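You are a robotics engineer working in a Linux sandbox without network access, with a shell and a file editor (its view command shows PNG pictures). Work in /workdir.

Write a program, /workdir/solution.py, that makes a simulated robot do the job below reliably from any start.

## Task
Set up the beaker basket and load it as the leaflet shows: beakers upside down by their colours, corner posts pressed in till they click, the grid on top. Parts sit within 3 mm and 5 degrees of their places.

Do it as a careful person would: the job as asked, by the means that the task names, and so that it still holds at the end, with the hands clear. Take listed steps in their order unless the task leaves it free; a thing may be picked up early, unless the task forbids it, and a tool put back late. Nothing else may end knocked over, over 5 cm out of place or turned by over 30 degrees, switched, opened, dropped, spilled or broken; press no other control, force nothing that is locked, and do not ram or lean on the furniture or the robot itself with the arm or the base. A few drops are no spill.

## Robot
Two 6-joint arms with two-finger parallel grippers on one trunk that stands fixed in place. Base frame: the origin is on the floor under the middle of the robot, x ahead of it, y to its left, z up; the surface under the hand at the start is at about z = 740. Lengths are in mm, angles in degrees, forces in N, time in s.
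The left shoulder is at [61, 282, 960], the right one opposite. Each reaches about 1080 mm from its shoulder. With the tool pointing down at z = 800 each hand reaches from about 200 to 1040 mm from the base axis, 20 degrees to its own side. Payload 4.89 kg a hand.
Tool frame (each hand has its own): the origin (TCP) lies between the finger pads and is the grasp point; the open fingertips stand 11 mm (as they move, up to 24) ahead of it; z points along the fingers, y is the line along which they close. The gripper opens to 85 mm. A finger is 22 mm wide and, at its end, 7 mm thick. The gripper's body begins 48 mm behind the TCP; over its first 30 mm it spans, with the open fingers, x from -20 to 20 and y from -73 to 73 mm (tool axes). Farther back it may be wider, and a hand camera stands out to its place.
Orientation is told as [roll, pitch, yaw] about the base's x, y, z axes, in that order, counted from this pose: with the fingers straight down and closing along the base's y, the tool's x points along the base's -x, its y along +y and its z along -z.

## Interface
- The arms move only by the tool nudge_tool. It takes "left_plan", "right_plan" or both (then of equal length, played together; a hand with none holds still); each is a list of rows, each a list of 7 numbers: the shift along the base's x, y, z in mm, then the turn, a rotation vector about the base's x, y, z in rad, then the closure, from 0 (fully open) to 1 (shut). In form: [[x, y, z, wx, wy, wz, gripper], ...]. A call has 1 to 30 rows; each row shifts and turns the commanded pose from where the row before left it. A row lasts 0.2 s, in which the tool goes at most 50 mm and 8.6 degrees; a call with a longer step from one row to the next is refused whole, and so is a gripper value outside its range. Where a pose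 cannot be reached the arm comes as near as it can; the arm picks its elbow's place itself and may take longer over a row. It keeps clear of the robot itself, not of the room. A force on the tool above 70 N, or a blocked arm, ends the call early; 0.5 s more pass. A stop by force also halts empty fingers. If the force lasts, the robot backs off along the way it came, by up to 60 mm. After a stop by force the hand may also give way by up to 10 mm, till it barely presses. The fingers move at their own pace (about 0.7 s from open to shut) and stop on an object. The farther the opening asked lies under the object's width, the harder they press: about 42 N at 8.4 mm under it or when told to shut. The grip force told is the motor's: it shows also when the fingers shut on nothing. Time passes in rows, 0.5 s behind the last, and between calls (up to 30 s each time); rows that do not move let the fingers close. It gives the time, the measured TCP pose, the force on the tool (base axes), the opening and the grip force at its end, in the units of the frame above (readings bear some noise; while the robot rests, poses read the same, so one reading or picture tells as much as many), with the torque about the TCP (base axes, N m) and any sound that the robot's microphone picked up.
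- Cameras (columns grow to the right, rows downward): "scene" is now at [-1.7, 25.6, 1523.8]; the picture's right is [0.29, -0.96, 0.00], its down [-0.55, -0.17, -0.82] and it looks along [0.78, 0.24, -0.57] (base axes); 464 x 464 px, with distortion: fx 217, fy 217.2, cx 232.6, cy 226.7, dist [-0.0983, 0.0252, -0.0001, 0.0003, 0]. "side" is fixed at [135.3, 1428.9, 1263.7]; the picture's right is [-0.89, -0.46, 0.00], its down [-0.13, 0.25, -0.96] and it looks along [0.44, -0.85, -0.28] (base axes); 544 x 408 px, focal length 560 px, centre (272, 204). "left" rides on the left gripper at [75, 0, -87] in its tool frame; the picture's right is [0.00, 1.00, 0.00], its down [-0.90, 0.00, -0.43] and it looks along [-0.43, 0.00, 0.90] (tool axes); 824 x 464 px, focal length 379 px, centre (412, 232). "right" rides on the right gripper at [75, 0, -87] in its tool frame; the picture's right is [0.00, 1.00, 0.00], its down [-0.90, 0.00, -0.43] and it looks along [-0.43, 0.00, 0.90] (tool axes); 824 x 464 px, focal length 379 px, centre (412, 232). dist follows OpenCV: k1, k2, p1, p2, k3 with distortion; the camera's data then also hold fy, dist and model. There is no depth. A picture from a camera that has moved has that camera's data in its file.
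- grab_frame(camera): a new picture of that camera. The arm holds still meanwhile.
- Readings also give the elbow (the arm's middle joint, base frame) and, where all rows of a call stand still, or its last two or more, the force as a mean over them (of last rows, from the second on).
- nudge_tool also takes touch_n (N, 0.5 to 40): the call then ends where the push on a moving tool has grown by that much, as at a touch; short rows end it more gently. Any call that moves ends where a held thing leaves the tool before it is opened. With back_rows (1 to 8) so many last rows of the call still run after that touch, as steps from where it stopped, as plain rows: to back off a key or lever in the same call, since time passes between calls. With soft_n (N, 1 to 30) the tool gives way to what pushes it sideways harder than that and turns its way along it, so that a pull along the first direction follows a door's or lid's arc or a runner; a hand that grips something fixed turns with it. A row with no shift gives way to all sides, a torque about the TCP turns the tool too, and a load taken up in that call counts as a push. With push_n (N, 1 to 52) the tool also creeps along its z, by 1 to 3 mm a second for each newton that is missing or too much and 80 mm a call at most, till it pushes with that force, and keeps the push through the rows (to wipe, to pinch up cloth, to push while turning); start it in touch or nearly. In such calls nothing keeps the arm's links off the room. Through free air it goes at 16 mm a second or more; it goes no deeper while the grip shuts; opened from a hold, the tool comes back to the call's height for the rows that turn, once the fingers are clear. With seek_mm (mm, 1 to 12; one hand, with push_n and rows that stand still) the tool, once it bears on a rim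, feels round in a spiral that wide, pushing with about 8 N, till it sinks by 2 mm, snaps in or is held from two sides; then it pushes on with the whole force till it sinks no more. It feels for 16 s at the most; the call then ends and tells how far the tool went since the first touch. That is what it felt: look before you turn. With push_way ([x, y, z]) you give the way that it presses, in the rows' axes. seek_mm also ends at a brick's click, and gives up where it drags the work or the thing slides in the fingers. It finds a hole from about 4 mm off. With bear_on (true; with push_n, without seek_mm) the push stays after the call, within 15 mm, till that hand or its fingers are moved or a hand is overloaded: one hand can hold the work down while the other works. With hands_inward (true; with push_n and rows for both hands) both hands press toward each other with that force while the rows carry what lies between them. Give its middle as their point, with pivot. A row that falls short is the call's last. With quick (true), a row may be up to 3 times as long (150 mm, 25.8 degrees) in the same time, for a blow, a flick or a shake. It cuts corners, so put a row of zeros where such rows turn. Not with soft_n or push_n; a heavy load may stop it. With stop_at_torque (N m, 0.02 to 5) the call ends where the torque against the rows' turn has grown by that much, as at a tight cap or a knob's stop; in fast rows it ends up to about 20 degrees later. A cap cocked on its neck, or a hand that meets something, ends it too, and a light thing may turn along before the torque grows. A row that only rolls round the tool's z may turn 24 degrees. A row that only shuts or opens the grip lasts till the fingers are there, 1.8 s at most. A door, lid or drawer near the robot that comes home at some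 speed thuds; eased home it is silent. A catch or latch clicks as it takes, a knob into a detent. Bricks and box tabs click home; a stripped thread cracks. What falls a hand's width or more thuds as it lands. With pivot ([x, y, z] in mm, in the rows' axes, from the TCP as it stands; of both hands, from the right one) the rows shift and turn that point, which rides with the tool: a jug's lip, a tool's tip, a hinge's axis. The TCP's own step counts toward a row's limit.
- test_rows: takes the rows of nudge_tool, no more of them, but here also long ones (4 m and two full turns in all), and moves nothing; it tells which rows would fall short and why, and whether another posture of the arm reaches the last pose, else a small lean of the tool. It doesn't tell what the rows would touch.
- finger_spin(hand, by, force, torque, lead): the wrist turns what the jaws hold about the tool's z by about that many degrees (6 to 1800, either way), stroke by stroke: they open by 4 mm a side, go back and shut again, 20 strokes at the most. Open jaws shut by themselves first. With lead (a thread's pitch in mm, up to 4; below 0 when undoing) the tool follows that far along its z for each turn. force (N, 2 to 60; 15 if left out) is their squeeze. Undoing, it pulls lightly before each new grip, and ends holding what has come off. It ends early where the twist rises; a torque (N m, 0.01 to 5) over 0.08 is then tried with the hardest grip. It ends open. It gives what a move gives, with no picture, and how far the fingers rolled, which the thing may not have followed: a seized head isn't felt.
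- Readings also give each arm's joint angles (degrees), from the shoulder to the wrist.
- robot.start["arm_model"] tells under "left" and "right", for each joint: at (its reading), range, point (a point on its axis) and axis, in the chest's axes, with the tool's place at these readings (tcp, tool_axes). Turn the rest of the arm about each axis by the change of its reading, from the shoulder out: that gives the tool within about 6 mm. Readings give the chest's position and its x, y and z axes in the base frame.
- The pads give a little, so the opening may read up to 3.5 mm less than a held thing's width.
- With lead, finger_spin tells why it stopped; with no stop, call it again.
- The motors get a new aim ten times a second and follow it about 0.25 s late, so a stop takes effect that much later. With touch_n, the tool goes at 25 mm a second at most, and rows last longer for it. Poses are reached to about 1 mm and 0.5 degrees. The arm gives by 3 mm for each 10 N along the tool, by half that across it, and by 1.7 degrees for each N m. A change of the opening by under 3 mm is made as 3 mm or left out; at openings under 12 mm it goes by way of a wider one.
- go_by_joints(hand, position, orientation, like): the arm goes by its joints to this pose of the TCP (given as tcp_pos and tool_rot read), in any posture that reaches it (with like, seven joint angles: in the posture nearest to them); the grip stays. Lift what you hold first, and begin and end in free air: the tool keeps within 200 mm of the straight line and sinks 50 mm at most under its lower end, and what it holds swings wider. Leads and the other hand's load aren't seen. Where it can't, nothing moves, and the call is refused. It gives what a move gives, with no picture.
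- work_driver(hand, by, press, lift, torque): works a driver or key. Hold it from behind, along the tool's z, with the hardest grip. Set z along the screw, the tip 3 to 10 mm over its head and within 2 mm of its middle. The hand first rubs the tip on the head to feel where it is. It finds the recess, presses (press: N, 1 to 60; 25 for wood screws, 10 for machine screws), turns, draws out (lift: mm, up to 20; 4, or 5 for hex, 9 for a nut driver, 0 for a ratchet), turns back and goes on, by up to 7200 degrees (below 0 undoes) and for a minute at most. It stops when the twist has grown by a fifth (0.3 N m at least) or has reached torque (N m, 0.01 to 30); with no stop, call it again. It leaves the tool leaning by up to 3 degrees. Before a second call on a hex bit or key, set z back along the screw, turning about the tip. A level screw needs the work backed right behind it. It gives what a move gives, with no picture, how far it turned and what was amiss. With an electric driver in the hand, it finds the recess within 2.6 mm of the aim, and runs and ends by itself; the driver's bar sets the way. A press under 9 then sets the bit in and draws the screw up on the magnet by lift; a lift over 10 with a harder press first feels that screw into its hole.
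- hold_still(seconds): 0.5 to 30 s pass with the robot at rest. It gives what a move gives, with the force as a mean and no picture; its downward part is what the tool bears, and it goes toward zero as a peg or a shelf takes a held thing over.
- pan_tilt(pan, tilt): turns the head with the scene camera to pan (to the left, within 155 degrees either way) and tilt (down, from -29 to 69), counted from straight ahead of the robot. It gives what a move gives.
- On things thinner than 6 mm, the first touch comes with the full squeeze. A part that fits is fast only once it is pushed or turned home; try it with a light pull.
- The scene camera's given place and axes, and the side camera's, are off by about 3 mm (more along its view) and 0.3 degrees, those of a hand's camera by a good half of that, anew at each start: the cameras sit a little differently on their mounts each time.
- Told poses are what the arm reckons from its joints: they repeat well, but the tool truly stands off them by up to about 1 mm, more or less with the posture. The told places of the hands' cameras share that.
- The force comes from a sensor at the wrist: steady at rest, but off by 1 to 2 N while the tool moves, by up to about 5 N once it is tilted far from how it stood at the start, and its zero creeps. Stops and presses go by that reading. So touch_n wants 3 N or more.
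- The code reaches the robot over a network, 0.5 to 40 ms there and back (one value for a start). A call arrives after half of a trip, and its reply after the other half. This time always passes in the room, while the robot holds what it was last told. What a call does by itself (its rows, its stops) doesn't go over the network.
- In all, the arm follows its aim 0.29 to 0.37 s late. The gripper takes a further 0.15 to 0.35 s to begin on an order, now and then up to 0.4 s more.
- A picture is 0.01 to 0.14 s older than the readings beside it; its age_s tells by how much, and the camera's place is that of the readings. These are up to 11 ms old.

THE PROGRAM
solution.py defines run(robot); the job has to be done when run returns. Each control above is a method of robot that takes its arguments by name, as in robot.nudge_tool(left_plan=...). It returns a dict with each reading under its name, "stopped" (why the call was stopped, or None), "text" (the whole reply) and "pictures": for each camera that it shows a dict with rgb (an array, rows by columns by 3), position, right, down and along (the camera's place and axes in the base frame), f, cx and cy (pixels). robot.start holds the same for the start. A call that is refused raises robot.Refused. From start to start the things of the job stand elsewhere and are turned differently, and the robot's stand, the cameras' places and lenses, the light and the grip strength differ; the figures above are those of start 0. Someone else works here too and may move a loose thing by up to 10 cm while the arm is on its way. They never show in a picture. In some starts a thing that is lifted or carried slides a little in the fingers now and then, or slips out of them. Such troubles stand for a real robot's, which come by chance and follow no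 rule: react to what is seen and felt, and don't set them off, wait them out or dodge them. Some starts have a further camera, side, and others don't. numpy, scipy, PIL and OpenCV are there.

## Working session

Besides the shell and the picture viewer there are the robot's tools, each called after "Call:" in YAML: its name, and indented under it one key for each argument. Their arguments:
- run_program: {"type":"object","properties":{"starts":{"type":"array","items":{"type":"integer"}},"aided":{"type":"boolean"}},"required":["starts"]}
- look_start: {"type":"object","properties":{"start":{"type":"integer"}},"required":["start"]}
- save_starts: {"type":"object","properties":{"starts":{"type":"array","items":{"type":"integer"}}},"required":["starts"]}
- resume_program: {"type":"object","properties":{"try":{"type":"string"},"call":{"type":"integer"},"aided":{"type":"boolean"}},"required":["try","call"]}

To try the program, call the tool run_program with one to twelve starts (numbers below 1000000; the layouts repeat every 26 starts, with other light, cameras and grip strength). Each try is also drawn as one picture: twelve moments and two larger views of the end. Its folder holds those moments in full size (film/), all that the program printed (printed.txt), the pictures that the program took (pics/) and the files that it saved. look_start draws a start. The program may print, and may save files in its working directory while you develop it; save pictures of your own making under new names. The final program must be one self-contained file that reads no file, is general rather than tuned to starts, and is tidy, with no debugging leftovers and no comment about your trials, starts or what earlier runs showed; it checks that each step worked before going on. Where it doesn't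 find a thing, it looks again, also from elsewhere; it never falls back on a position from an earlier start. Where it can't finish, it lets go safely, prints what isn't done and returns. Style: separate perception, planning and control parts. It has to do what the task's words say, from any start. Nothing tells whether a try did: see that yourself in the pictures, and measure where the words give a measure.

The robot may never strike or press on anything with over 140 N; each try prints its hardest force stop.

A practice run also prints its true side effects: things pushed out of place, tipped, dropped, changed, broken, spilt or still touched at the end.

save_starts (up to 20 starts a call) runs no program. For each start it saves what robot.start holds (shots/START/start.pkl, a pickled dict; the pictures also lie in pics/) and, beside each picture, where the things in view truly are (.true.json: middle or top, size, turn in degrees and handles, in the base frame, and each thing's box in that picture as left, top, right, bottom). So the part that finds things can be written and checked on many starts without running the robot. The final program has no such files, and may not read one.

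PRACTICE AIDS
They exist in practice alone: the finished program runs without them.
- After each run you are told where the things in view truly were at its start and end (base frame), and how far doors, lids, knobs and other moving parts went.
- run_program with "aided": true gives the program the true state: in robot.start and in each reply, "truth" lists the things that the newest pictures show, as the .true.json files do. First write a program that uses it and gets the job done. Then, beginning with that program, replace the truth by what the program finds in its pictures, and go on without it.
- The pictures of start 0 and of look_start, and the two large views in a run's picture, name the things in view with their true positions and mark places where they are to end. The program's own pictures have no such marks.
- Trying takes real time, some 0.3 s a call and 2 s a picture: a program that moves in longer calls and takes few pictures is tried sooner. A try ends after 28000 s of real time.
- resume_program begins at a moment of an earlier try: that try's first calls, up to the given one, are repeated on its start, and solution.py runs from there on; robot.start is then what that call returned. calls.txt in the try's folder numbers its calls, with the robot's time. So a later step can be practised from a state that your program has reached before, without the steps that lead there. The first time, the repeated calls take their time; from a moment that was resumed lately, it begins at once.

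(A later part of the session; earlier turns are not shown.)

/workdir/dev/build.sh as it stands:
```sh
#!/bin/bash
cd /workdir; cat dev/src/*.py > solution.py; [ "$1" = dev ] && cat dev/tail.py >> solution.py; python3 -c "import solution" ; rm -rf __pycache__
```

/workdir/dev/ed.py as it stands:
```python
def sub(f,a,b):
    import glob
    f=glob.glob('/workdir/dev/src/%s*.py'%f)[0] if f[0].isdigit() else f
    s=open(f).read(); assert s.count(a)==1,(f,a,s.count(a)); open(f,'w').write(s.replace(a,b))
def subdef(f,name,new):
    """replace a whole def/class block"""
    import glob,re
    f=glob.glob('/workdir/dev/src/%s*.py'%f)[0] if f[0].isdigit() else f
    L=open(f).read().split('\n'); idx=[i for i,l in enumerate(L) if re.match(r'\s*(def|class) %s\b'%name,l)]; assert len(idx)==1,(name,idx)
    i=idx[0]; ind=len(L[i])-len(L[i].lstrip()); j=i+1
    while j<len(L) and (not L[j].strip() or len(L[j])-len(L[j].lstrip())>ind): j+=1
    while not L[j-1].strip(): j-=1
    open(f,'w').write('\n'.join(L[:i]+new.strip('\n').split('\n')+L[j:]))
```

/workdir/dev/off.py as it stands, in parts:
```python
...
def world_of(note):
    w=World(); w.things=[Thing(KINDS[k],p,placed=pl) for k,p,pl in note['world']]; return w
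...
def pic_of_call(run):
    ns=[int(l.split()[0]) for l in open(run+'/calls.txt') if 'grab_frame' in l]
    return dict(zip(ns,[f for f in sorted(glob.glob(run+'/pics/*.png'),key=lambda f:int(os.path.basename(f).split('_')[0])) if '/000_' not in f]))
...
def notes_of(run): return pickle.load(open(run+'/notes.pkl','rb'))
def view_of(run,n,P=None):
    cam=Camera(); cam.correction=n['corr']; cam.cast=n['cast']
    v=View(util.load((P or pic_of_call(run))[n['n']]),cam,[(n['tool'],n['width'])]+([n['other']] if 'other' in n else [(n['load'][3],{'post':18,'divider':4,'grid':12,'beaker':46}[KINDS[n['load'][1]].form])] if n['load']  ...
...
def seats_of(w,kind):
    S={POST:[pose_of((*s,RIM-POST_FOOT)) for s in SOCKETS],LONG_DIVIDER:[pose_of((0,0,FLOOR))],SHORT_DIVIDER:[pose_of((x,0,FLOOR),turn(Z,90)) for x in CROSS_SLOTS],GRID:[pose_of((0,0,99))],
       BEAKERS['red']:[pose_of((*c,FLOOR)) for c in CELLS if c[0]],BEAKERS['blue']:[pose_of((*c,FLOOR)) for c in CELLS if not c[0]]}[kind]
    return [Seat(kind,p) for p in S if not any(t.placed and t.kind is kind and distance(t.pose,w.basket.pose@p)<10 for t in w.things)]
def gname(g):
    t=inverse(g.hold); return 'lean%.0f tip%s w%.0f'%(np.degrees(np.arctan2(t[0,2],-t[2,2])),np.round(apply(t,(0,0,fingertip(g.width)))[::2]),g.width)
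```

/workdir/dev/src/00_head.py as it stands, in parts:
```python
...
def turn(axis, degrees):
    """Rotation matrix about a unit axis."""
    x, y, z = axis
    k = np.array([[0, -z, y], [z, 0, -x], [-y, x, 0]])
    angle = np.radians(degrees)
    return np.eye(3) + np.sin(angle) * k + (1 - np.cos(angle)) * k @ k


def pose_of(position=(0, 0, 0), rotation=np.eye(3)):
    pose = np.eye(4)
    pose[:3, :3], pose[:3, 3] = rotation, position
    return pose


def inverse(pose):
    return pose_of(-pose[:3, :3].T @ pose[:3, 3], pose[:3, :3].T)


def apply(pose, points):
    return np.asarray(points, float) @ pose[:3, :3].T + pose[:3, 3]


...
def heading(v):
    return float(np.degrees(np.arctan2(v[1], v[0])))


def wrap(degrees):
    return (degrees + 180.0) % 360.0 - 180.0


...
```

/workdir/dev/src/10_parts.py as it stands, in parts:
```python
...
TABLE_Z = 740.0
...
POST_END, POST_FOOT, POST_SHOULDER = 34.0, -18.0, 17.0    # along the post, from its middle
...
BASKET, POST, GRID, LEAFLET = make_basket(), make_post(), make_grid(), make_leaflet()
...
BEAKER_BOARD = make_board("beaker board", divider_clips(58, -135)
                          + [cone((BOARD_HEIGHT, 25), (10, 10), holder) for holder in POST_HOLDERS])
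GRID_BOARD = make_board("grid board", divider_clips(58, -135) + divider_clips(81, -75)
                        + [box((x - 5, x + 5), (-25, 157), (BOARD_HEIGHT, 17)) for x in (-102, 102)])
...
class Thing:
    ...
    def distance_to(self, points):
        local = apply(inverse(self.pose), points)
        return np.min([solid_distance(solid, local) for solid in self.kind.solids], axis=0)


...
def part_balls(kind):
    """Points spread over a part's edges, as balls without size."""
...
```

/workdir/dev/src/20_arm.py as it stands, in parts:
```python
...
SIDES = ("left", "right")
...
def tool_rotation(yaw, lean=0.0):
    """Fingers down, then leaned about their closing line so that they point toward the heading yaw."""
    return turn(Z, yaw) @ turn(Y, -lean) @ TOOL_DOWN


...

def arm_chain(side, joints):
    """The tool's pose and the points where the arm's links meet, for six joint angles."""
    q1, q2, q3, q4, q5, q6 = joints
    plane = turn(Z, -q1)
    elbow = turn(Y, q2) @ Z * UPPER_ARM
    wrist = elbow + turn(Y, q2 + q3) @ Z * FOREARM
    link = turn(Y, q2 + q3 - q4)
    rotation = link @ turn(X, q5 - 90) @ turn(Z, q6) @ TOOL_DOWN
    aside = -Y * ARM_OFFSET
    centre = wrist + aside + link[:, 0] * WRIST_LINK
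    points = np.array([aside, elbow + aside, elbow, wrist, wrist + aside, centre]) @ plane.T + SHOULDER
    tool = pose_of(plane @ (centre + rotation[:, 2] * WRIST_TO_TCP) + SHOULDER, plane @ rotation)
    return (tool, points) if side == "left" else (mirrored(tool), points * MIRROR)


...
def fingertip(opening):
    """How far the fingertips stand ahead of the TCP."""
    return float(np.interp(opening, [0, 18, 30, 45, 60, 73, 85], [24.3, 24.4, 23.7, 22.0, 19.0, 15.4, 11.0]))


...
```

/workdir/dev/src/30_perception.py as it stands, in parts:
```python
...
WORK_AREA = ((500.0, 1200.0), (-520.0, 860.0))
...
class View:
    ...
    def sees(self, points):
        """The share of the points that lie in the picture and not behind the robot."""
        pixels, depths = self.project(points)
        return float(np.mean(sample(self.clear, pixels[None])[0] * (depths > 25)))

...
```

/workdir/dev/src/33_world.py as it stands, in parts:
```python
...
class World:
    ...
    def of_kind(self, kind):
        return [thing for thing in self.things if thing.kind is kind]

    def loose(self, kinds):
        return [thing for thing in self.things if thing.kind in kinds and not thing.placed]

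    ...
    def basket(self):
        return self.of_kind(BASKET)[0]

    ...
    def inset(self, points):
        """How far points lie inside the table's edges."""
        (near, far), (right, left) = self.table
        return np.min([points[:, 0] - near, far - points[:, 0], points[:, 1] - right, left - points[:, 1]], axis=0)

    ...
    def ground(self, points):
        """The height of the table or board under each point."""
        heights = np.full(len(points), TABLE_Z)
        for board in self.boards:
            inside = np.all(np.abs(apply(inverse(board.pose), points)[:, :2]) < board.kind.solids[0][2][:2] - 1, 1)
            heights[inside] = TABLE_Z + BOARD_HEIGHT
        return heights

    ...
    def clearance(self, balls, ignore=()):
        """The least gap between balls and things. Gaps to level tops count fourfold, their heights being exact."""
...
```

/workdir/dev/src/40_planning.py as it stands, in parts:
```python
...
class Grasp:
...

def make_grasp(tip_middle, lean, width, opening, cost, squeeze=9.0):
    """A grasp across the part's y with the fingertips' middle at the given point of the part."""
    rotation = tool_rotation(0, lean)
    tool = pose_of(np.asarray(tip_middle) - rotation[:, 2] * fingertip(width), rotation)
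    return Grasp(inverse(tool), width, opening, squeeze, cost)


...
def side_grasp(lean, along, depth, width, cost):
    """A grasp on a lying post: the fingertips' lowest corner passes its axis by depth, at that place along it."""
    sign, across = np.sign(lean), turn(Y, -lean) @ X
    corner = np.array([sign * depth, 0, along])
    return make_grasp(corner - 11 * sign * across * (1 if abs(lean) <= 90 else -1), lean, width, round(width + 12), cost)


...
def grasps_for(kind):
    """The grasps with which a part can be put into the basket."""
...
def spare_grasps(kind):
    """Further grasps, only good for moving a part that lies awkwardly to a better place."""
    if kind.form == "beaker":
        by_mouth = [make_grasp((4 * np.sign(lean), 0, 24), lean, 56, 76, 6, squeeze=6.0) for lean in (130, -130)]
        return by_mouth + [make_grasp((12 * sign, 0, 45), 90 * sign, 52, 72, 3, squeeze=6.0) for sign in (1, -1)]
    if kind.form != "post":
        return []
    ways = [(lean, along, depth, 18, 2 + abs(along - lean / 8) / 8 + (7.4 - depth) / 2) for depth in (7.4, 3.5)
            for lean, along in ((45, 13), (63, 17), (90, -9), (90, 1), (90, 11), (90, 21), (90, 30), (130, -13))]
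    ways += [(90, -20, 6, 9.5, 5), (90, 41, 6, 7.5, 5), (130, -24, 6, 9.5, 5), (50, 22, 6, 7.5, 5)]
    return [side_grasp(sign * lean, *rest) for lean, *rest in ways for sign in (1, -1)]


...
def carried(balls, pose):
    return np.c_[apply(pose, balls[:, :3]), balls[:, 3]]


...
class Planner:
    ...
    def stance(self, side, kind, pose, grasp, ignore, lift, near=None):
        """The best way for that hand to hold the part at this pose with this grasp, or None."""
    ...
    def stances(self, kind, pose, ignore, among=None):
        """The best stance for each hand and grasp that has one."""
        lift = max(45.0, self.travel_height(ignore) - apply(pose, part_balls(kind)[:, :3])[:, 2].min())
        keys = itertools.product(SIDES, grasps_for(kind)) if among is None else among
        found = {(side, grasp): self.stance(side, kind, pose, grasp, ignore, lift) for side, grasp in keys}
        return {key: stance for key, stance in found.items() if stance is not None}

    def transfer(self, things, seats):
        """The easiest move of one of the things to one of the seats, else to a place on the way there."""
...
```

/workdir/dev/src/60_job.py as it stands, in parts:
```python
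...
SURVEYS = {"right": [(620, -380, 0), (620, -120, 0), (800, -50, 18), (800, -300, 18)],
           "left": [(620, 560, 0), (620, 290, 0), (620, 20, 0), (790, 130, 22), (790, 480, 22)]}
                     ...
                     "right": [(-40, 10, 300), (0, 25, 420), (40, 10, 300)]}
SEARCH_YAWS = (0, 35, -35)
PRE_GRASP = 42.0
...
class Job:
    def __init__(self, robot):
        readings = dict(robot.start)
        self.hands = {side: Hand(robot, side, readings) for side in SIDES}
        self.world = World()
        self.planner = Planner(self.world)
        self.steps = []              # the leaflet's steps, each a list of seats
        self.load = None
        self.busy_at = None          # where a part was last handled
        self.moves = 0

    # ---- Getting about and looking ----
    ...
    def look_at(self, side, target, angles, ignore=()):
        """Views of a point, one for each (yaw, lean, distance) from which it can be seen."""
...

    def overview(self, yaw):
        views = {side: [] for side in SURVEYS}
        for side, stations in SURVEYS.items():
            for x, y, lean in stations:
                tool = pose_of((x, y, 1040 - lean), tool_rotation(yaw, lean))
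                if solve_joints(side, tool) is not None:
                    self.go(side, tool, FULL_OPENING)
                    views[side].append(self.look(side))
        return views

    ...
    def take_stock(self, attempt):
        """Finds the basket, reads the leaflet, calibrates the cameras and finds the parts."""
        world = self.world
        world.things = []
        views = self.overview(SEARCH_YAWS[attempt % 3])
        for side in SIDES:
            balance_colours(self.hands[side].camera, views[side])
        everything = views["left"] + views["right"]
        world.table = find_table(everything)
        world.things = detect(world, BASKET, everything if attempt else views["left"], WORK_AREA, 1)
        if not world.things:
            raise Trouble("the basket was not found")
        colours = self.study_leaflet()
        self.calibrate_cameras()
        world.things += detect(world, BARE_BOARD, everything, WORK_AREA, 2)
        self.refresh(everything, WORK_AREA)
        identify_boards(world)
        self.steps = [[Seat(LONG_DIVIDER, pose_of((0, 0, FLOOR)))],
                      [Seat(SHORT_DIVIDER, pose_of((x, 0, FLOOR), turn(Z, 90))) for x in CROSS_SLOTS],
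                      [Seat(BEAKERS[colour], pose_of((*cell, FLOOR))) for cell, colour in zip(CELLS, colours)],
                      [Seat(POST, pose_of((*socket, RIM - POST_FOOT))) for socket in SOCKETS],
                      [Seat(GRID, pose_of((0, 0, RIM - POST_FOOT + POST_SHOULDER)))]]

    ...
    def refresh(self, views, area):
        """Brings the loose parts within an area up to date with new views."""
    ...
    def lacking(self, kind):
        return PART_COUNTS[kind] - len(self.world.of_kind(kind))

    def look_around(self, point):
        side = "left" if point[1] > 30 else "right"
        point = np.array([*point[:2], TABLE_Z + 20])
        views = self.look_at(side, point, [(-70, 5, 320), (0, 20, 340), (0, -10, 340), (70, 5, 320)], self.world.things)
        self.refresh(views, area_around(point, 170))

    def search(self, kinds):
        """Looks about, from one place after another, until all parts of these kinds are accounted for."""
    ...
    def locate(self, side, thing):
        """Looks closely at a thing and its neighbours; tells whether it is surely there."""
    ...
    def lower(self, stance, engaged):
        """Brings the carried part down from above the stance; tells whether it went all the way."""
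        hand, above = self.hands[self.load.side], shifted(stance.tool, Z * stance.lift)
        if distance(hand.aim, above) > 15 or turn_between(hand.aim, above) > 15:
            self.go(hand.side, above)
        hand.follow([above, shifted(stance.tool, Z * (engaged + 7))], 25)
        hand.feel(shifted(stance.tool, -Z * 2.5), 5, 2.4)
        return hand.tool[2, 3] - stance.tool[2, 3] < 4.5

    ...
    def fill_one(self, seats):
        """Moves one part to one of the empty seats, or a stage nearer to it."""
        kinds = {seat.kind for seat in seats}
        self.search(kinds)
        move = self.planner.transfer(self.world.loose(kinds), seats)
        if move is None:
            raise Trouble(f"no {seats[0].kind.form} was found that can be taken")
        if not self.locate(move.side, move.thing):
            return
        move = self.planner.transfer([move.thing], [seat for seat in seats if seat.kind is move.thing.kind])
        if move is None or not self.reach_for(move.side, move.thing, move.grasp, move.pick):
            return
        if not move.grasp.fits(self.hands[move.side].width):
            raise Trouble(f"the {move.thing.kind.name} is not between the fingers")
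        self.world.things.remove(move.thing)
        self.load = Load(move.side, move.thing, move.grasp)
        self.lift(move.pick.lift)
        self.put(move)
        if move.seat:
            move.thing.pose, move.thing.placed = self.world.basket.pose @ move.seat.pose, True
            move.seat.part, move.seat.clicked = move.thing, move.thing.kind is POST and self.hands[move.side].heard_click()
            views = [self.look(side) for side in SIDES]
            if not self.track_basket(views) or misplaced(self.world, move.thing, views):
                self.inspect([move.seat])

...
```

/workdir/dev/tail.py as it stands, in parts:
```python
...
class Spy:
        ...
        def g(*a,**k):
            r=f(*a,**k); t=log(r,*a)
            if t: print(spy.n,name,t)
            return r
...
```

```bash
cd /workdir; grep -h "left the tool" runs/01[0-2]*/printed.txt | cut -c1-120 | head -20
cat > dev/t_mc.py <<'E'
exec(open('/workdir/dev/off.py').read())
# random post poses -> is there a move?
run='/workdir/runs/'+sys.argv[1]; call=int(sys.argv[2]); n=int(sys.argv[3])
N=[x for x in notes_of(run)[:-1] if x['n']<=call][-1]; w=world_of(N); w.table=N['table']
w.things=[t for t in w.things if t.placed or t.kind is not POST]
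pl=Planner(w); rng=np.random.default_rng(int(sys.argv[4]) if len(sys.argv)>4 else 0); B=w.of_kind(BEAKER_BOARD)[0]
res={}
while sum(res.values())<n:
    p=apply(B.pose,(rng.uniform(-190,190),rng.uniform(-190,-20),0)); yaw=rng.uniform(0,360)
    pose=pose_of(p,turn(Z,yaw)@turn(Y,90)); g=w.ground(apply(pose,part_balls(POST)[:,:3]))
    if np.ptp(g)>0: continue
    pose[2,3]=g[0]+9.05
    if w.clearance(carried(part_balls(POST),pose))<0 or w.inset(p[None])[0]<30: continue
    t=Thing(POST,pose); w.things.append(t); t0=time.time()
    if os.environ.get('FULL'):
        m=pl.transfer([t],seats_of(w,POST)[:1]); k='none' if m is None else 'direct' if m.seat else 'relay'
    else:
        k='direct' if pl.stances(POST,pose,[t]) else 'spare' if pl.stances(POST,pose,[t],itertools.product(SIDES,spare_grasps(POST))) else 'none'
    res[k]=res.get(k,0)+1
    if k=='none': print(np.round(apply(inverse(B.pose),p)[:2]),round(wrap(yaw-heading(B.pose[:3,0]))),'%.1fs'%(time.time()-t0),'basket %.0f'%w.basket.distance_to(pose[None,:3,3])[0],flush=True)
    w.things.remove(t)
print(res)
E
export OMP_NUM_THREADS=1; time python3 dev/t_mc.py 013_start57 334 150
```

```text
   # 53 ['stopped in row 5 (left hand): the held thing left the tool; the commanded pose is now the measured one'] None
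<run_path>.Trouble: stopped in row 5 (left hand): the held thing left the tool; the commanded pose is now the measured o
   # 52 ['stopped in row 4 (left hand): the held thing left the tool; the commanded pose is now the measured one'] None
<run_path>.Trouble: stopped in row 4 (left hand): the held thing left the tool; the commanded pose is now the measured o
   # 396 ['heard: thud', 'stopped in row 12 (right hand): the held thing left the tool; the commanded pose is now the me
   # 439 ['heard: thud', 'stopped in row 4 (left hand): the held thing left the tool; the commanded pose is now the meas
{'spare': 70, 'direct': 80}
real	0m55.267s
user	0m55.105s
sys	0m0.072s
```

```bash
cd /workdir; export OMP_NUM_THREADS=1; sed -n '/^3[0-9][0-9] /,/^520 /p' runs/013_start57/printed.txt | cut -c1-170 | head -60
cat > /tmp/t.py <<'E'
exec(open('/workdir/dev/off.py').read())
run='/workdir/runs/013_start57'
for call in (334,493):
    N=[x for x in notes_of(run)[:-1] if x['n']<=call][-1]; w=world_of(N); w.table=N['table']; pl=Planner(w); B=w.of_kind(BEAKER_BOARD)[0]
    print(call,w.table,w.basket.pose[:3,3],heading(w.basket.pose[:3,0]))
    for s in seats_of(w,POST):
        print(' seat',(w.basket.pose@s.pose)[:3,3],[(k[0][0],gname(k[1])) for k in pl.stances(POST,w.basket.pose@s.pose,[])])
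    for t in w.loose([POST]):
        print(' post',t.middle,t.pose[:3,2],apply(inverse(B.pose),t.middle),[(k[0][0],gname(k[1])) for k in pl.stances(POST,t.pose,[t],itertools.product(SIDES,grasps_for(POST)+spare_grasps(POST)))])
E
python3 /tmp/t.py
```

```text
303 locate left True corner post q0.85 (true-est -0.0 0.3 0.0 y0.0 t-0.0)
306 is_still_there True d1.5 corner post q0.76 (true-est -1.1 1.3 0.0 y0.0 t0.0)
314 track_basket 2 basket q0.99 (true-est -0.9 -0.3 0.0 y-0.0 t-0.0)
314 measure_hold 2 corner post slid 0.0 0.0 q0.99 (true-est -0.0 0.3 -0.2 y0.0 t-0.2)
316 lower True left [0.  0.1 1.8] lean 45 (true-est 0.2 0.3 -0.8 y0.0 t-0.2)
320 track_basket 2 basket q1.05 (true-est -0.8 -0.2 0.0 y-0.0 t-0.0)
320 misplaced False d0.6 a0.0 corner post q1.17 (true-est -0.1 0.9 1.0 y0.0 t-0.0) free q1.19
324 is_still_there True d0.6 corner post q1.01 (true-est -0.1 0.2 1.0 y0.0 t-0.0)
   # 327 ['heard: snap']
328 press 20 [631.2 125.5 865.3] F[-2.5, -1.4, 3.4] w8.1
330 transfer RELAY [ 658.1 -142.2  757. ] to [ 747.9 -149.5  779.3]
334 locate right True corner post q0.92 (true-est -0.0 0.1 0.0 y0.0 t0.0)
334 transfer NONE
334 transfer RELAY [ 658.6 -213.1  757. ] to [806.8 -28.5 775.4]
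339 locate left True corner post q0.99 (true-est -0.6 -0.2 0.0 y0.0 t0.0)
339 transfer RELAY [ 658.6 -212.8  757. ] to [806.8 -28.5 775.4]
342 is_still_there True d0.5 corner post q1.11 (true-est -0.1 -0.2 0.0 y0.0 t-0.0)
350 measure_hold 2 corner post slid 0.0 0.0 q1.11 (true-est -0.1 -0.1 0.1 y0.0 t-0.1)
352 lower True left [-0.3  0.   0. ] lean 0 (true-est -0.7 0.1 0.1 y0.0 t-0.2)
359 locate left True corner post q0.87 (true-est -0.0 0.4 0.0 y0.0 t-0.0)
362 is_still_there True d1.9 corner post q0.80 (true-est -1.6 1.5 0.0 y0.0 t0.0)
370 track_basket 2 basket q0.82 (true-est -0.1 0.4 0.0 y-0.1 t-0.0)
370 measure_hold 2 corner post slid 0.0 0.0 q0.82 (true-est -0.3 -0.4 0.0 y0.0 t-0.1)
372 lower True left [ 0.1 -0.3  0.8] lean 45 (true-est -0.6 -0.4 0.2 y0.0 t-0.1)
376 track_basket 2 basket q0.92 (true-est -0.1 -0.4 0.0 y-0.1 t-0.0)
376 misplaced False d0.7 a0.0 corner post q1.11 (true-est -1.0 -0.2 1.0 y0.0 t-0.0) free q1.09
380 is_still_there True d1.2 corner post q1.15 (true-est -1.5 -0.2 1.0 y0.0 t-0.0)
   # 383 ['heard: snap']
384 press 20 [649.2 294.8 865.5] F[-0.3, 0.3, 0.6] w8.1
386 transfer RELAY [671.7 -76.5 756.9] to [ 731.  -151.4  776.7]
390 locate left True corner post q0.79 (true-est -0.5 0.5 0.3 y0.0 t0.0)
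390 transfer RELAY [672.5 -76.5 756.7] to [ 731.  -151.4  776.7]
393 is_still_there True d1.5 corner post q0.81 (true-est -1.3 1.7 0.3 y0.0 t0.0)
Trouble: the corner post is not between the fingers.
403 track_basket 3 basket q0.98 (true-est -0.2 -0.2 0.0 y-0.1 t-0.0)
412 look_around [672.5 -76.5 756.7] lacking []
412 transfer RELAY [672.8 -75.9 756.8] to [ 731.  -151.4  776.7]
417 locate left True corner post q0.79 (true-est 0.1 -0.1 0.1 y0.0 t0.0)
417 transfer RELAY [672.9 -75.9 756.9] to [ 731.  -151.4  776.7]
420 is_still_there True d1.9 corner post q0.87 (true-est -1.2 1.3 0.1 y0.0 t0.0)
Trouble: the corner post is not between the fingers.
430 track_basket 3 basket q0.98 (true-est -0.2 -0.3 0.0 y-0.1 t-0.0)
439 look_around [672.9 -75.9 756.9] lacking []
439 transfer RELAY [670.8 -77.4 757. ] to [770.  -83.7 777.9]
444 locate left True corner post q0.81 (true-est -0.8 0.7 0.1 y0.0 t0.0)
444 transfer RELAY [670.8 -77.7 756.9] to [770.  -83.7 777.9]
447 is_still_there True d1.0 corner post q0.88 (true-est -1.2 1.6 0.1 y0.0 t0.0)
455 measure_hold 2 corner post slid 0.0 0.0 q0.88 (true-est 0.0 0.7 0.7 y0.0 t-0.1)
457 lower True left [ 0.3  0.2 -0.4] lean 0 (true-est -0.2 -0.2 0.4 y0.0 t-0.1)
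464 locate right True corner post q0.74 (true-est 0.3 0.2 0.0 y0.0 t0.0)
467 is_still_there True d0.4 corner post q1.05 (true-est 0.3 -0.1 0.0 y0.0 t-0.0)
475 track_basket 2 basket q1.07 (true-est 0.1 0.1 0.0 y-0.1 t-0.0)
475 measure_hold 2 corner post slid 0.0 0.0 q1.07 (true-est 0.3 0.4 -0.3 y0.0 t-0.1)
477 lower True right [-0.  -0.2  1.8] lean 45 (true-est 0.3 0.3 -0.9 y0.0 t-0.3)
481 track_basket 2 basket q1.02 (true-est 0.2 0.2 0.0 y-0.1 t-0.0)
481 misplaced False d0.2 a0.0 corner post q1.18 (true-est 0.4 0.4 1.1 y0.0 t-0.0) free q0.95
485 is_still_there True d1.7 corner post q1.08 (true-est -1.2 0.6 1.0 y0.0 t-0.0)
489 press 20 [876.6 100.  866.9] F[-0.2, 0.1, 6.1] w8.1
   # 490 ['heard: snap']
491 press 35 [876.8 100.2 865.7] F[-0.3, 0.9, 7.1] w8.1
334 ((np.float64(560.0), np.float64(1345.0)), (np.float64(-475.0), np.float64(890.0))) [762.78 197.17 740.  ] 174.041682976783
 seat [893.94 268.94 822.  ] [('l', 'lean0 tip[ 0. -8.] w18'), ('l', 'lean12 tip[ 3. -6.] w18'), ('l', 'lean-12 tip[-3. -6.] w18'), ('l', 'lean24 tip[ 5. -4.] w18'), ('l', 'lean-24 tip[-5. -4.] w18'), ('l', 'lean36 tip[-1. -2.] w18'), ('l', 'lean-36 tip[ 1. -2.] w18'), ('l', 'lean45 tip[-0. -2.] w18'), ('l', 'lean-45 tip[ 0. -2.] w18'), ('l', 'lean54 tip[ 1. -2.] w18'), ('l', 'lean-54 tip[-1. -2.] w18'), ('l', 'lean63 tip[ 2. -2.] w18'), ('l', 'lean-63 tip[-2. -2.] w18')]
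 seat [876.29  99.86 822.  ] [('l', 'lean0 tip[ 0. -8.] w18'), ('l', 'lean12 tip[ 3. -6.] w18'), ('l', 'lean-12 tip[-3. -6.] w18'), ('l', 'lean24 tip[ 5. -4.] w18'), ('l', 'lean-24 tip[-5. -4.] w18'), ('l', 'lean36 tip[-1. -2.] w18'), ('l', 'lean-36 tip[ 1. -2.] w18'), ('l', 'lean45 tip[-0. -2.] w18'), ('l', 'lean-45 tip[ 0. -2.] w18'), ('l', 'lean54 tip[ 1. -2.] w18'), ('l', 'lean-54 tip[-1. -2.] w18'), ('l', 'lean63 tip[ 2. -2.] w18'), ('l', 'lean-63 tip[-2. -2.] w18'), ('r', 'lean24 tip[ 5. -4.] w18'), ('r', 'lean-24 tip[-5. -4.] w18'), ('r', 'lean36 tip[-1. -2.] w18'), ('r', 'lean-36 tip[ 1. -2.] w18'), ('r', 'lean45 tip[-0. -2.] w18'), ('r', 'lean-45 tip[ 0. -2.] w18'), ('r', 'lean54 tip[ 1. -2.] w18'), ('r', 'lean-54 tip[-1. -2.] w18'), ('r', 'lean63 tip[ 2. -2.] w18'), ('r', 'lean-63 tip[-2. -2.] w18')]
 seat [649.27 294.48 822.  ] [('l', 'lean0 tip[ 0. -8.] w18'), ('l', 'lean12 tip[ 3. -6.] w18'), ('l', 'lean-12 tip[-3. -6.] w18'), ('l', 'lean24 tip[ 5. -4.] w18'), ('l', 'lean-24 tip[-5. -4.] w18'), ('l', 'lean36 tip[-1. -2.] w18'), ('l', 'lean-36 tip[ 1. -2.] w18'), ('l', 'lean45 tip[-0. -2.] w18'), ('l', 'lean-45 tip[ 0. -2.] w18'), ('l', 'lean54 tip[ 1. -2.] w18'), ('l', 'lean-54 tip[-1. -2.] w18'), ('l', 'lean63 tip[ 2. -2.] w18'), ('l', 'lean-63 tip[-2. -2.] w18'), ('r', 'lean12 tip[ 3. -6.] w18'), ('r', 'lean-12 tip[-3. -6.] w18'), ('r', 'lean24 tip[ 5. -4.] w18'), ('r', 'lean-24 tip[-5. -4.] w18'), ('r', 'lean36 tip[-1. -2.] w18'), ('r', 'lean-36 tip[ 1. -2.] w18'), ('r', 'lean45 tip[-0. -2.] w18'), ('r', 'lean-45 tip[ 0. -2.] w18'), ('r', 'lean54 tip[ 1. -2.] w18'), ('r', 'lean-54 tip[-1. -2.] w18'), ('r', 'lean63 tip[ 2. -2.] w18'), ('r', 'lean-63 tip[-2. -2.] w18')]
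 post [ 658.14 -142.21  757.  ] [-0.42 -0.91  0.  ] [  45.58 -106.1    17.  ] [('l', 'lean130 tip[-4. -5.] w18'), ('l', 'lean-130 tip[ 4. -5.] w18'), ('r', 'lean130 tip[-4. -5.] w18'), ('r', 'lean-130 tip[ 4. -5.] w18')]
 post [ 656.77 -211.39  757.  ] [ 0.64  0.77 -0.  ] [ 114.65 -101.86   17.  ] [('l', 'lean90 tip[  7. -20.] w18'), ('l', 'lean-90 tip[ -7. -20.] w18'), ('l', 'lean90 tip[  7. -10.] w18'), ('l', 'lean-90 tip[ -7. -10.] w18'), ('l', 'lean90 tip[7. 0.] w18'), ('l', 'lean-90 tip[-7.  0.] w18'), ('l', 'lean130 tip[ 0. -5.] w18'), ('l', 'lean-130 tip[-0. -5.] w18'), ('l', 'lean90 tip[  4. -20.] w18'), ('l', 'lean-90 tip[ -4. -20.] w18'), ('l', 'lean90 tip[  4. -10.] w18'), ('l', 'lean-90 tip[ -4. -10.] w18'), ('l', 'lean90 tip[4. 0.] w18'), ('l', 'lean-90 tip[-4.  0.] w18'), ('l', 'lean130 tip[-4. -5.] w18'), ('l', 'lean-130 tip[ 4. -5.] w18'), ('l', 'lean90 tip[  6. -31.] w10'), ('l', 'lean-90 tip[ -6. -31.] w10'), ('r', 'lean90 tip[  7. -20.] w18'), ('r', 'lean-90 tip[ -7. -20.] w18'), ('r', 'lean90 tip[  7. -10.] w18'), ('r', 'lean-90 tip[ -7. -10.] w18'), ('r', 'lean90 tip[7. 0.] w18'), ('r', 'lean-90 tip[-7.  0.] w18'), ('r', 'lean130 tip[ 0. -5.] w18'), ('r', 'lean-130 tip[-0. -5.] w18'), ('r', 'lean90 tip[  4. -20.] w18'), ('r', 'lean-90 tip[ -4. -20.] w18'), ('r', 'lean90 tip[  4. -10.] w18'), ('r', 'lean-90 tip[ -4. -10.] w18'), ('r', 'lean90 tip[4. 0.] w18'), ('r', 'lean-90 tip[-4.  0.] w18'), ('r', 'lean130 tip[-4. -5.] w18'), ('r', 'lean-130 tip[ 4. -5.] w18'), ('r', 'lean90 tip[  6. -31.] w10'), ('r', 'lean-90 tip[ -6. -31.] w10'), ('r', 'lean130 tip[ -1. -16.] w10'), ('r', 'lean-130 tip[  1. -16.] w10')]
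 post [672.22 -75.83 757.6 ] [ 0.63 -0.78  0.04] [-21.72 -97.43  17.6 ] [('l', 'lean90 tip[  7. -20.] w18'), ('l', 'lean-90 tip[ -7. -20.] w18'), ('l', 'lean90 tip[  7. -10.] w18'), ('l', 'lean-90 tip[ -7. -10.] w18'), ('l', 'lean130 tip[ 0. -5.] w18'), ('l', 'lean-130 tip[-0. -5.] w18'), ('l', 'lean90 tip[  4. -20.] w18'), ('l', 'lean-90 tip[ -4. -20.] w18'), ('l', 'lean90 tip[  4. -10.] w18'), ('l', 'lean-90 tip[ -4. -10.] w18'), ('l', 'lean130 tip[-4. -5.] w18'), ('l', 'lean-130 tip[ 4. -5.] w18'), ('l', 'lean90 tip[  6. -31.] w10'), ('l', 'lean-90 tip[ -6. -31.] w10'), ('l', 'lean90 tip[ 6. 30.] w8'), ('l', 'lean-90 tip[-6. 30.] w8'), ('l', 'lean130 tip[ -1. -16.] w10'), ('l', 'lean-130 tip[  1. -16.] w10'), ('r', 'lean90 tip[  7. -20.] w18'), ('r', 'lean-90 tip[ -7. -20.] w18'), ('r', 'lean90 tip[  7. -10.] w18'), ('r', 'lean-90 tip[ -7. -10.] w18'), ('r', 'lean130 tip[ 0. -5.] w18'), ('r', 'lean-130 tip[-0. -5.] w18'), ('r', 'lean90 tip[  4. -20.] w18'), ('r', 'lean-90 tip[ -4. -20.] w18'), ('r', 'lean90 tip[  4. -10.] w18'), ('r', 'lean-90 tip[ -4. -10.] w18'), ('r', 'lean130 tip[-4. -5.] w18'), ('r', 'lean-130 tip[ 4. -5.] w18'), ('r', 'lean90 tip[  6. -31.] w10'), ('r', 'lean-90 tip[ -6. -31.] w10'), ('r', 'lean90 tip[ 6. 30.] w8'), ('r', 'lean-90 tip[-6. 30.] w8'), ('r', 'lean130 tip[ -1. -16.] w10'), ('r', 'lean-130 tip[  1. -16.] w10')]
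493 ((np.float64(560.0), np.float64(1345.0)), (np.float64(-475.0), np.float64(890.0))) [762.81 196.78 740.  ] 174.1493205109554
 seat [893.83 268.8  822.  ] [('l', 'lean0 tip[ 0. -8.] w18'), ('l', 'lean12 tip[ 3. -6.] w18'), ('l', 'lean-12 tip[-3. -6.] w18'), ('l', 'lean24 tip[ 5. -4.] w18'), ('l', 'lean-24 tip[-5. -4.] w18'), ('l', 'lean36 tip[-1. -2.] w18'), ('l', 'lean-36 tip[ 1. -2.] w18'), ('l', 'lean45 tip[-0. -2.] w18'), ('l', 'lean-45 tip[ 0. -2.] w18'), ('l', 'lean54 tip[ 1. -2.] w18'), ('l', 'lean-54 tip[-1. -2.] w18'), ('l', 'lean63 tip[ 2. -2.] w18'), ('l', 'lean-63 tip[-2. -2.] w18')]
 post [ 660.97 -143.2   756.75] [-0.41 -0.91  0.  ] [  46.34 -103.19   16.75] []
```

```bash
cd /workdir; export OMP_NUM_THREADS=1; cat > /tmp/e.py <<'E'
exec(open('/workdir/dev/ed.py').read())
subdef('40','make_grasp','''
def make_grasp(tip_middle, lean, width, opening, cost, squeeze=9.0, up=Z, across=Y):
    """A grasp that comes from up and closes along across, with the fingertips' middle at that point of the part."""
    rotation = np.column_stack([np.cross(across, up), across, up]) @ tool_rotation(0, lean)
    tool = pose_of(np.asarray(tip_middle) - rotation[:, 2] * fingertip(width), rotation)
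    return Grasp(inverse(tool), width, opening, squeeze, cost)
''')
sub('40','''    ways += [(90, -20, 6, 9.5, 5), (90, 41, 6, 7.5, 5), (130, -24, 6, 9.5, 5), (50, 22, 6, 7.5, 5)]
    return [side_grasp(sign * lean, *rest) for lean, *rest in ways for sign in (1, -1)]
''','''    ways += [(90, -21, 6, 9.5, 5), (90, 42, 6, 7.5, 5)]
    by_ends = [make_grasp(-6.5 * up, 0, 2 * POST_END, 82, 6, squeeze=5.0, up=up, across=Z) for up in (X, -X)]
    return by_ends + [side_grasp(sign * lean, *rest) for lean, *rest in ways for sign in (1, -1)]
''')
sub('60','''        return hand.tool[2, 3] - stance.tool[2, 3] < 4.5''','''        return hand.tool[2, 3] - stance.tool[2, 3] < 7.5''')
subdef('60','search','''
    def searches(self, kinds):
        """Looks for parts of these kinds in ever more ways, pausing before the first look and after each."""
        yield
        for thing in self.world.loose(kinds):
            self.locate(nearer_side(thing.middle), thing)
            yield
        places = sorted(self.world.boards, key=lambda board: board.kind is GRID_BOARD) + [self.world.basket]
        for place in [None] + places + [None]:
            if not any(self.lacking(kind) for kind in kinds):
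                return
            if place is None:
                self.refresh(sum(self.overview().values(), []), WORK_AREA)
            else:
                self.look_around(place.middle)
            yield
''')
sub('60','''        self.search(kinds)
        move = self.planner.transfer(self.world.loose(kinds), seats)
        if move is None:
''','''        moves = (self.planner.transfer(self.world.loose(kinds), seats) for _ in self.searches(kinds))
        move = next(filter(None, moves), None)
        if move is None:
''')
sub('60','''    def overview(self, yaw):
        views = {side: [] for side in SURVEYS}
''','''    def overview(self):
        """Each hand's views of the whole work area, from other angles each time."""
        views, yaw = {side: [] for side in SURVEYS}, next(self.survey_yaws)
''')
sub('60','''self.overview(SEARCH_YAWS[attempt % 3])''','''self.overview()''')
sub('60','''SEARCH_YAWS = (0, 35, -35)''','''SURVEY_YAWS = (0, 35, -35)''')
sub('60','''        self.moves = 0
''','''        self.survey_yaws = itertools.cycle(SURVEY_YAWS)
        self.moves = 0
''')
sub('60','''        side = "left" if point[1] > 30 else "right"
        point = np.array([*point[:2], TABLE_Z + 20])
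        views = self.look_at(side, point, [(-70, 5, 320), (0, 20, 340), (0, -10, 340), (70, 5, 320)], self.world.things)
''','''        point = np.array([*point[:2], TABLE_Z + 20])
        views = self.look_at(nearer_side(point), point, ALL_ROUND_VIEWS, self.world.things)
''')
sub('60','''SURVEY_YAWS = ''','''ALL_ROUND_VIEWS = [(-70, 5, 320), (0, 20, 340), (0, -10, 340), (70, 5, 320)]
SURVEY_YAWS = ''')
sub('20','''def arm_chain(''','''def nearer_side(point):
    return "left" if point[1] > 30 else "right"


def arm_chain(''')
E
python3 /tmp/e.py; python3 /tmp/t.py | tail -1
sed -i 's/rng.uniform(-190,190),rng.uniform(-190,-20)/rng.uniform(-130,130),rng.uniform(-150,-50)/' dev/t_mc.py
(python3 dev/t_mc.py 013_start57 334 200 1 & FULL=1 python3 dev/t_mc.py 013_start62 383 40 2; wait)
grep -n "corner post" dev/list.txt | awk '{gsub(/[\[\],]/," "); print $4,$5}' | sort -n | head -5
cat > /tmp/t2.py <<'E'
exec(open('/workdir/dev/off.py').read())
run='/workdir/runs/013_start62'; N=notes_of(run)[:9]; P=pic_of_call(run); V=[view_of(run,n,P) for n in N]
for x in range(1100,500,-30): print(x,''.join('%2d'%sum(v.sees(np.array([[x,y,750.]]))>0.5 for v in V) for y in range(880,-520,-30)))
E
python3 /tmp/t2.py
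```

```text
 post [ 660.97 -143.2   756.75] [-0.41 -0.91  0.  ] [  46.34 -103.19   16.75] [('r', 'lean-90 tip[-6.  0.] w68'), ('r', 'lean90 tip[6. 0.] w68')]
{'direct': 110, 'spare': 90}
{'relay': 22, 'direct': 18}
565.0 -146.0
610.0 -205.0
621.0 -231.0
622.0 -266.0
627.0 -177.0
1100  1 1 1 2 2 2 3 3 3 3 3 3 4 5 5 5 5 5 5 5 4 7 6 6 6 6 7 7 7 6 6 6 5 4 6 6 6 6 4 5 5 5 5 4 3 3 2
1070  2 1 1 2 2 2 2 3 3 4 3 3 4 5 5 5 5 5 5 5 4 5 7 6 6 6 7 7 7 6 6 7 5 5 6 6 6 6 5 5 6 5 4 3 3 3 3
1040  2 2 1 2 2 2 2 2 3 4 4 3 4 4 6 5 5 5 5 4 4 5 6 7 6 6 7 7 6 6 7 5 5 5 5 6 6 5 5 6 5 5 4 3 3 3 3
1010  1 2 2 1 2 2 2 2 2 3 4 4 3 4 5 6 5 5 5 4 4 4 5 7 7 6 6 7 6 7 6 5 5 5 5 6 6 5 6 6 5 4 3 3 3 3 3
980  1 2 2 2 2 2 2 2 2 2 4 4 4 4 4 5 6 6 5 5 4 4 5 6 7 7 8 8 7 6 5 5 5 5 5 5 5 6 6 5 5 3 3 3 4 4 4
950  1 2 2 2 2 3 3 2 2 2 4 4 4 4 5 6 5 6 5 5 4 4 4 5 6 8 8 7 8 6 5 5 5 5 6 6 6 6 6 5 3 3 3 4 4 4 3
920  1 1 2 2 2 3 3 2 2 2 2 4 4 4 5 5 5 5 5 5 4 4 4 5 6 7 7 7 7 5 5 5 5 5 6 5 5 6 5 4 3 3 3 4 4 4 3
890  2 1 2 2 2 2 3 3 3 3 2 3 4 4 4 5 6 5 6 5 5 6 6 6 6 7 7 6 6 6 7 7 7 6 6 5 5 6 5 4 4 4 4 4 5 4 4
860  1 2 1 2 2 2 3 3 3 3 3 2 3 4 4 5 5 5 5 6 6 6 6 6 7 6 5 6 5 7 7 7 7 6 5 5 5 5 5 4 4 4 4 5 4 4 3
830  1 1 2 2 2 2 3 3 3 3 3 3 3 3 4 5 4 5 5 5 7 6 6 6 7 5 5 5 5 7 7 7 7 7 5 5 5 4 5 4 4 4 5 4 4 4 3
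800  1 1 1 2 2 2 3 3 3 3 3 3 3 3 3 5 4 5 5 6 7 7 6 6 7 5 6 4 5 7 7 7 7 7 6 5 3 5 5 4 4 5 5 4 4 3 3
770  1 1 1 1 2 2 2 2 2 2 2 2 2 3 3 3 3 3 4 4 4 4 4 4 4 4 4 4 4 4 4 4 4 4 4 4 3 3 3 3 3 3 3 3 3 2 2
740  1 1 1 1 1 2 2 2 2 2 2 2 2 2 3 3 3 3 4 4 4 4 4 4 4 4 4 4 4 4 4 4 4 4 4 4 3 3 3 3 3 3 3 3 3 2 2
710  1 1 1 1 1 2 2 2 2 2 2 2 2 2 3 3 3 3 3 4 4 4 4 4 4 4 3 3 4 4 4 4 4 4 4 3 3 3 3 3 3 3 3 3 2 2 2
680  1 1 1 1 1 1 2 2 2 2 2 2 2 2 2 3 3 3 3 4 4 4 4 4 4 4 3 3 4 4 4 4 4 4 4 3 3 3 3 3 3 3 3 3 2 2 2
650  1 1 1 1 1 1 2 2 2 2 2 2 2 2 2 3 3 3 3 3 4 4 4 4 4 3 3 3 4 4 4 4 4 4 3 3 3 3 3 3 3 3 3 2 2 2 2
620  1 1 1 1 1 1 1 2 2 2 2 2 2 2 2 2 3 3 3 3 4 4 4 4 4 3 3 3 3 4 4 4 4 4 3 3 3 3 3 3 3 3 3 2 2 2 2
590  1 1 1 1 1 1 1 2 2 2 2 2 2 2 2 2 3 3 3 3 3 4 4 4 3 3 3 3 3 4 4 4 4 3 3 3 3 3 3 3 3 3 2 2 2 2 2
560  1 1 1 1 1 1 1 1 2 2 2 2 2 2 2 2 2 3 3 3 3 4 4 4 3 3 3 3 3 3 4 4 4 3 3 3 3 3 3 3 3 3 2 2 2 2 1
530  1 1 1 1 1 1 1 1 2 2 2 2 2 2 2 2 2 3 3 3 3 3 4 3 3 3 3 3 3 3 4 4 3 3 3 3 3 3 3 3 3 2 2 2 2 2 1
```

```bash
cd /workdir; dev/build.sh dev
```

```text
(no output)
```

Call:
run_program:
  starts: [66,67,68,69,70,71,72,73,74,75,76,77]
  aided: true

```text
start 66: the program ran to its end; ended at 1026 s after 450 calls; force stops 0; side effects: none; picture: runs/014_start66/film.png
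truly, at the start (base frame, mm): beaker basket middle [814.0, 169.0, 772.0], turned 173.0 degrees; long divider middle [742.0, 468.0, 776.0], turned -92.0 degrees; short divider middle [682.0, 470.0, 776.0], turned -92.0 degrees; short divider middle [685.0, -145.0, 776.0], turned -90.0 degrees; juice beaker middle [937.0, -145.0, 790.0], turned -90.0 degrees; juice beaker middle [845.0, -53.0, 790.0], turned -90.0 degrees; juice beaker middle [845.0, -237.0, 790.0], turned -90.0 degrees; juice beaker middle [933.0, -259.0, 790.0], turned 67.0 degrees; juice beaker middle [845.0, -145.0, 790.0], turned -90.0 degrees; juice beaker middle [945.0, -44.0, 790.0], turned 11.0 degrees; hold-down grid middle [915.0, 496.0, 767.0], turned 174.0 degrees; corner post middle [790.0, -67.0, 757.0], turned -9.0 degrees; corner post middle [791.0, -120.0, 757.0], turned 23.0 degrees; corner post middle [781.0, -183.0, 757.0], turned -107.0 degrees; corner post middle [695.0, -335.0, 749.0], turned 96.0 degrees; beaker basket grid board middle [817.0, 466.0, 752.0], turned -92.0 degrees
truly, at the end (base frame, mm): beaker basket middle [815.0, 169.0, 772.0], turned 173.0 degrees; long divider middle [815.0, 169.0, 776.0], turned 173.0 degrees; short divider middle [778.0, 174.0, 776.0], turned 83.0 degrees; short divider middle [853.0, 164.0, 776.0], turned -97.0 degrees; juice beaker middle [744.0, 215.0, 790.0], turned -59.0 degrees; juice beaker middle [811.0, 132.0, 790.0], turned -68.0 degrees; juice beaker middle [734.0, 141.0, 790.0], turned -53.0 degrees; juice beaker middle [894.0, 197.0, 790.0], turned 135.0 degrees; juice beaker middle [820.0, 207.0, 790.0], turned -64.0 degrees; juice beaker middle [886.0, 122.0, 790.0], turned 34.0 degrees; hold-down grid middle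 [815.0, 169.0, 852.0], turned 173.0 degrees; corner post middle [947.0, 239.0, 822.0], turned 138.0 degrees; corner post middle [683.0, 100.0, 822.0], turned -161.0 degrees; corner post middle [703.0, 268.0, 822.0], turned -141.0 degrees; corner post middle [927.0, 70.0, 822.0], turned -27.0 degrees
                                                                                                                                                                                                                                                                                                                                                                                                                                                                                                                                                                                                                                                                                                                                                                                                                                                                                                                                                                                                                                                                                                                                                                                                                                                                                                                                                                                                                                                                                                                                                                                                                                                                                                                                                                                                                                                                                                                                                                                                                                                                                                                                                                                  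                                                                                                                                                                                                                                                                                                                                                                                                          cpu 183

start 67: the program ran to its end; ended at 1188 s after 527 calls; force stops 0; side effects: none; picture: runs/014_start67/film.png
truly, at the start (base frame, mm): beaker basket middle [793.0, 164.0, 772.0], turned -167.0 degrees; long divider middle [752.0, 473.0, 776.0], turned -93.0 degrees; short divider middle [692.0, 476.0, 776.0], turned -93.0 degrees; short divider middle [685.0, -145.0, 776.0], turned -90.0 degrees; juice beaker middle [937.0, -145.0, 790.0], turned -90.0 degrees; juice beaker middle [845.0, -53.0, 790.0], turned -90.0 degrees; juice beaker middle [815.0, -256.0, 790.0], turned -135.0 degrees; juice beaker middle [937.0, -237.0, 790.0], turned -90.0 degrees; juice beaker middle [845.0, -145.0, 790.0], turned -90.0 degrees; juice beaker middle [937.0, -53.0, 790.0], turned -90.0 degrees; hold-down grid middle [893.0, 467.0, 770.0], turned -93.0 degrees; corner post middle [788.0, -25.0, 757.0], turned 67.0 degrees; corner post middle [785.0, -148.0, 757.0], turned -51.0 degrees; corner post middle [776.0, -186.0, 757.0], turned -35.0 degrees; corner post middle [692.0, -282.0, 757.0], turned -21.0 degrees; beaker basket beaker board middle [820.0, -145.0, 752.0], turned -90.0 degrees
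truly, at the end (base frame, mm): beaker basket middle [793.0, 164.0, 772.0], turned -167.0 degrees; long divider middle [794.0, 164.0, 776.0], turned -167.0 degrees; short divider middle [757.0, 156.0, 776.0], turned 103.0 degrees; short divider middle [831.0, 172.0, 776.0], turned -77.0 degrees; juice beaker middle [858.0, 219.0, 790.0], turned -53.0 degrees; juice beaker middle [786.0, 201.0, 790.0], turned -103.0 degrees; juice beaker middle [728.0, 111.0, 790.0], turned -72.0 degrees; juice beaker middle [710.0, 184.0, 790.0], turned -37.0 degrees; juice beaker middle [801.0, 127.0, 790.0], turned -43.0 degrees; juice beaker middle [876.0, 144.0, 790.0], turned -65.0 degrees; hold-down grid middle [794.0, 164.0, 852.0], turned -167.0 degrees; corner post middle [654.0, 219.0, 822.0], turned -155.0 degrees; corner post middle [894.0, 274.0, 822.0], turned 168.0 degrees; corner post middle [693.0, 53.0, 822.0], turned -144.0 degrees; corner post middle [933.0, 109.0, 822.0], turned -151.0 degrees
                                                                                                                                                                                                                                                                                                                                                                                                                                                                                                                                                                                                                                                                                                                                                                                                                                                                                                                                                                                                                                                                                                                                                                                                                                                                                                                                                                                                                                       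                                                                                                                                                                                                                                                                                                                                                                                                                                                                                                                                                                                                                                                                                                                                                                                                                                                                                                                                                                                                                                                                                                                                                     cpu 231

start 68: the program ran to its end; ended at 1140 s after 495 calls; force stops 0; side effects: none; picture: runs/014_start68/film.png
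truly, at the start (base frame, mm): beaker basket middle [845.0, 260.0, 772.0], turned -90.0 degrees; long divider middle [748.0, 558.0, 776.0], turned -91.0 degrees; short divider middle [688.0, 560.0, 776.0], turned -91.0 degrees; short divider middle [685.0, -45.0, 776.0], turned -90.0 degrees; juice beaker middle [969.0, -47.0, 790.0], turned 86.0 degrees; juice beaker middle [860.0, 75.0, 790.0], turned -89.0 degrees; juice beaker middle [827.0, -166.0, 790.0], turned -153.0 degrees; juice beaker middle [1006.0, -135.0, 787.0], turned -147.0 degrees; juice beaker middle [845.0, -45.0, 790.0], turned -90.0 degrees; juice beaker middle [940.0, 80.0, 790.0], turned 4.0 degrees; hold-down grid middle [889.0, 556.0, 770.0], turned -91.0 degrees; corner post middle [707.0, 111.0, 750.0], turned 106.0 degrees; corner post middle [757.0, 18.0, 757.0], turned 38.0 degrees; corner post middle [777.0, -68.0, 757.0], turned 42.0 degrees; corner post middle [778.0, -270.0, 749.0], turned 120.0 degrees; beaker basket grid board middle [823.0, 557.0, 752.0], turned -91.0 degrees
truly, at the end (base frame, mm): beaker basket middle [847.0, 258.0, 772.0], turned -90.0 degrees; long divider middle [847.0, 258.0, 776.0], turned 90.0 degrees; short divider middle [847.0, 296.0, 776.0], turned -180.0 degrees; short divider middle [846.0, 220.0, 776.0], turned 0.0 degrees; juice beaker middle [886.0, 334.0, 790.0], turned 115.0 degrees; juice beaker middle [809.0, 257.0, 790.0], turned -78.0 degrees; juice beaker middle [809.0, 182.0, 790.0], turned -111.0 degrees; juice beaker middle [810.0, 335.0, 790.0], turned -86.0 degrees; juice beaker middle [885.0, 257.0, 790.0], turned -110.0 degrees; juice beaker middle [885.0, 182.0, 790.0], turned -22.0 degrees; hold-down grid middle [848.0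, 258.0, 852.0], turned 90.0 degrees; corner post middle [762.0, 381.0, 822.0], turned 28.0 degrees; corner post middle [932.0, 381.0, 822.0], turned 107.0 degrees; corner post middle [762.0, 135.0, 822.0], turned -167.0 degrees; corner post middle [932.0, 135.0, 822.0], turned -8.0 degrees
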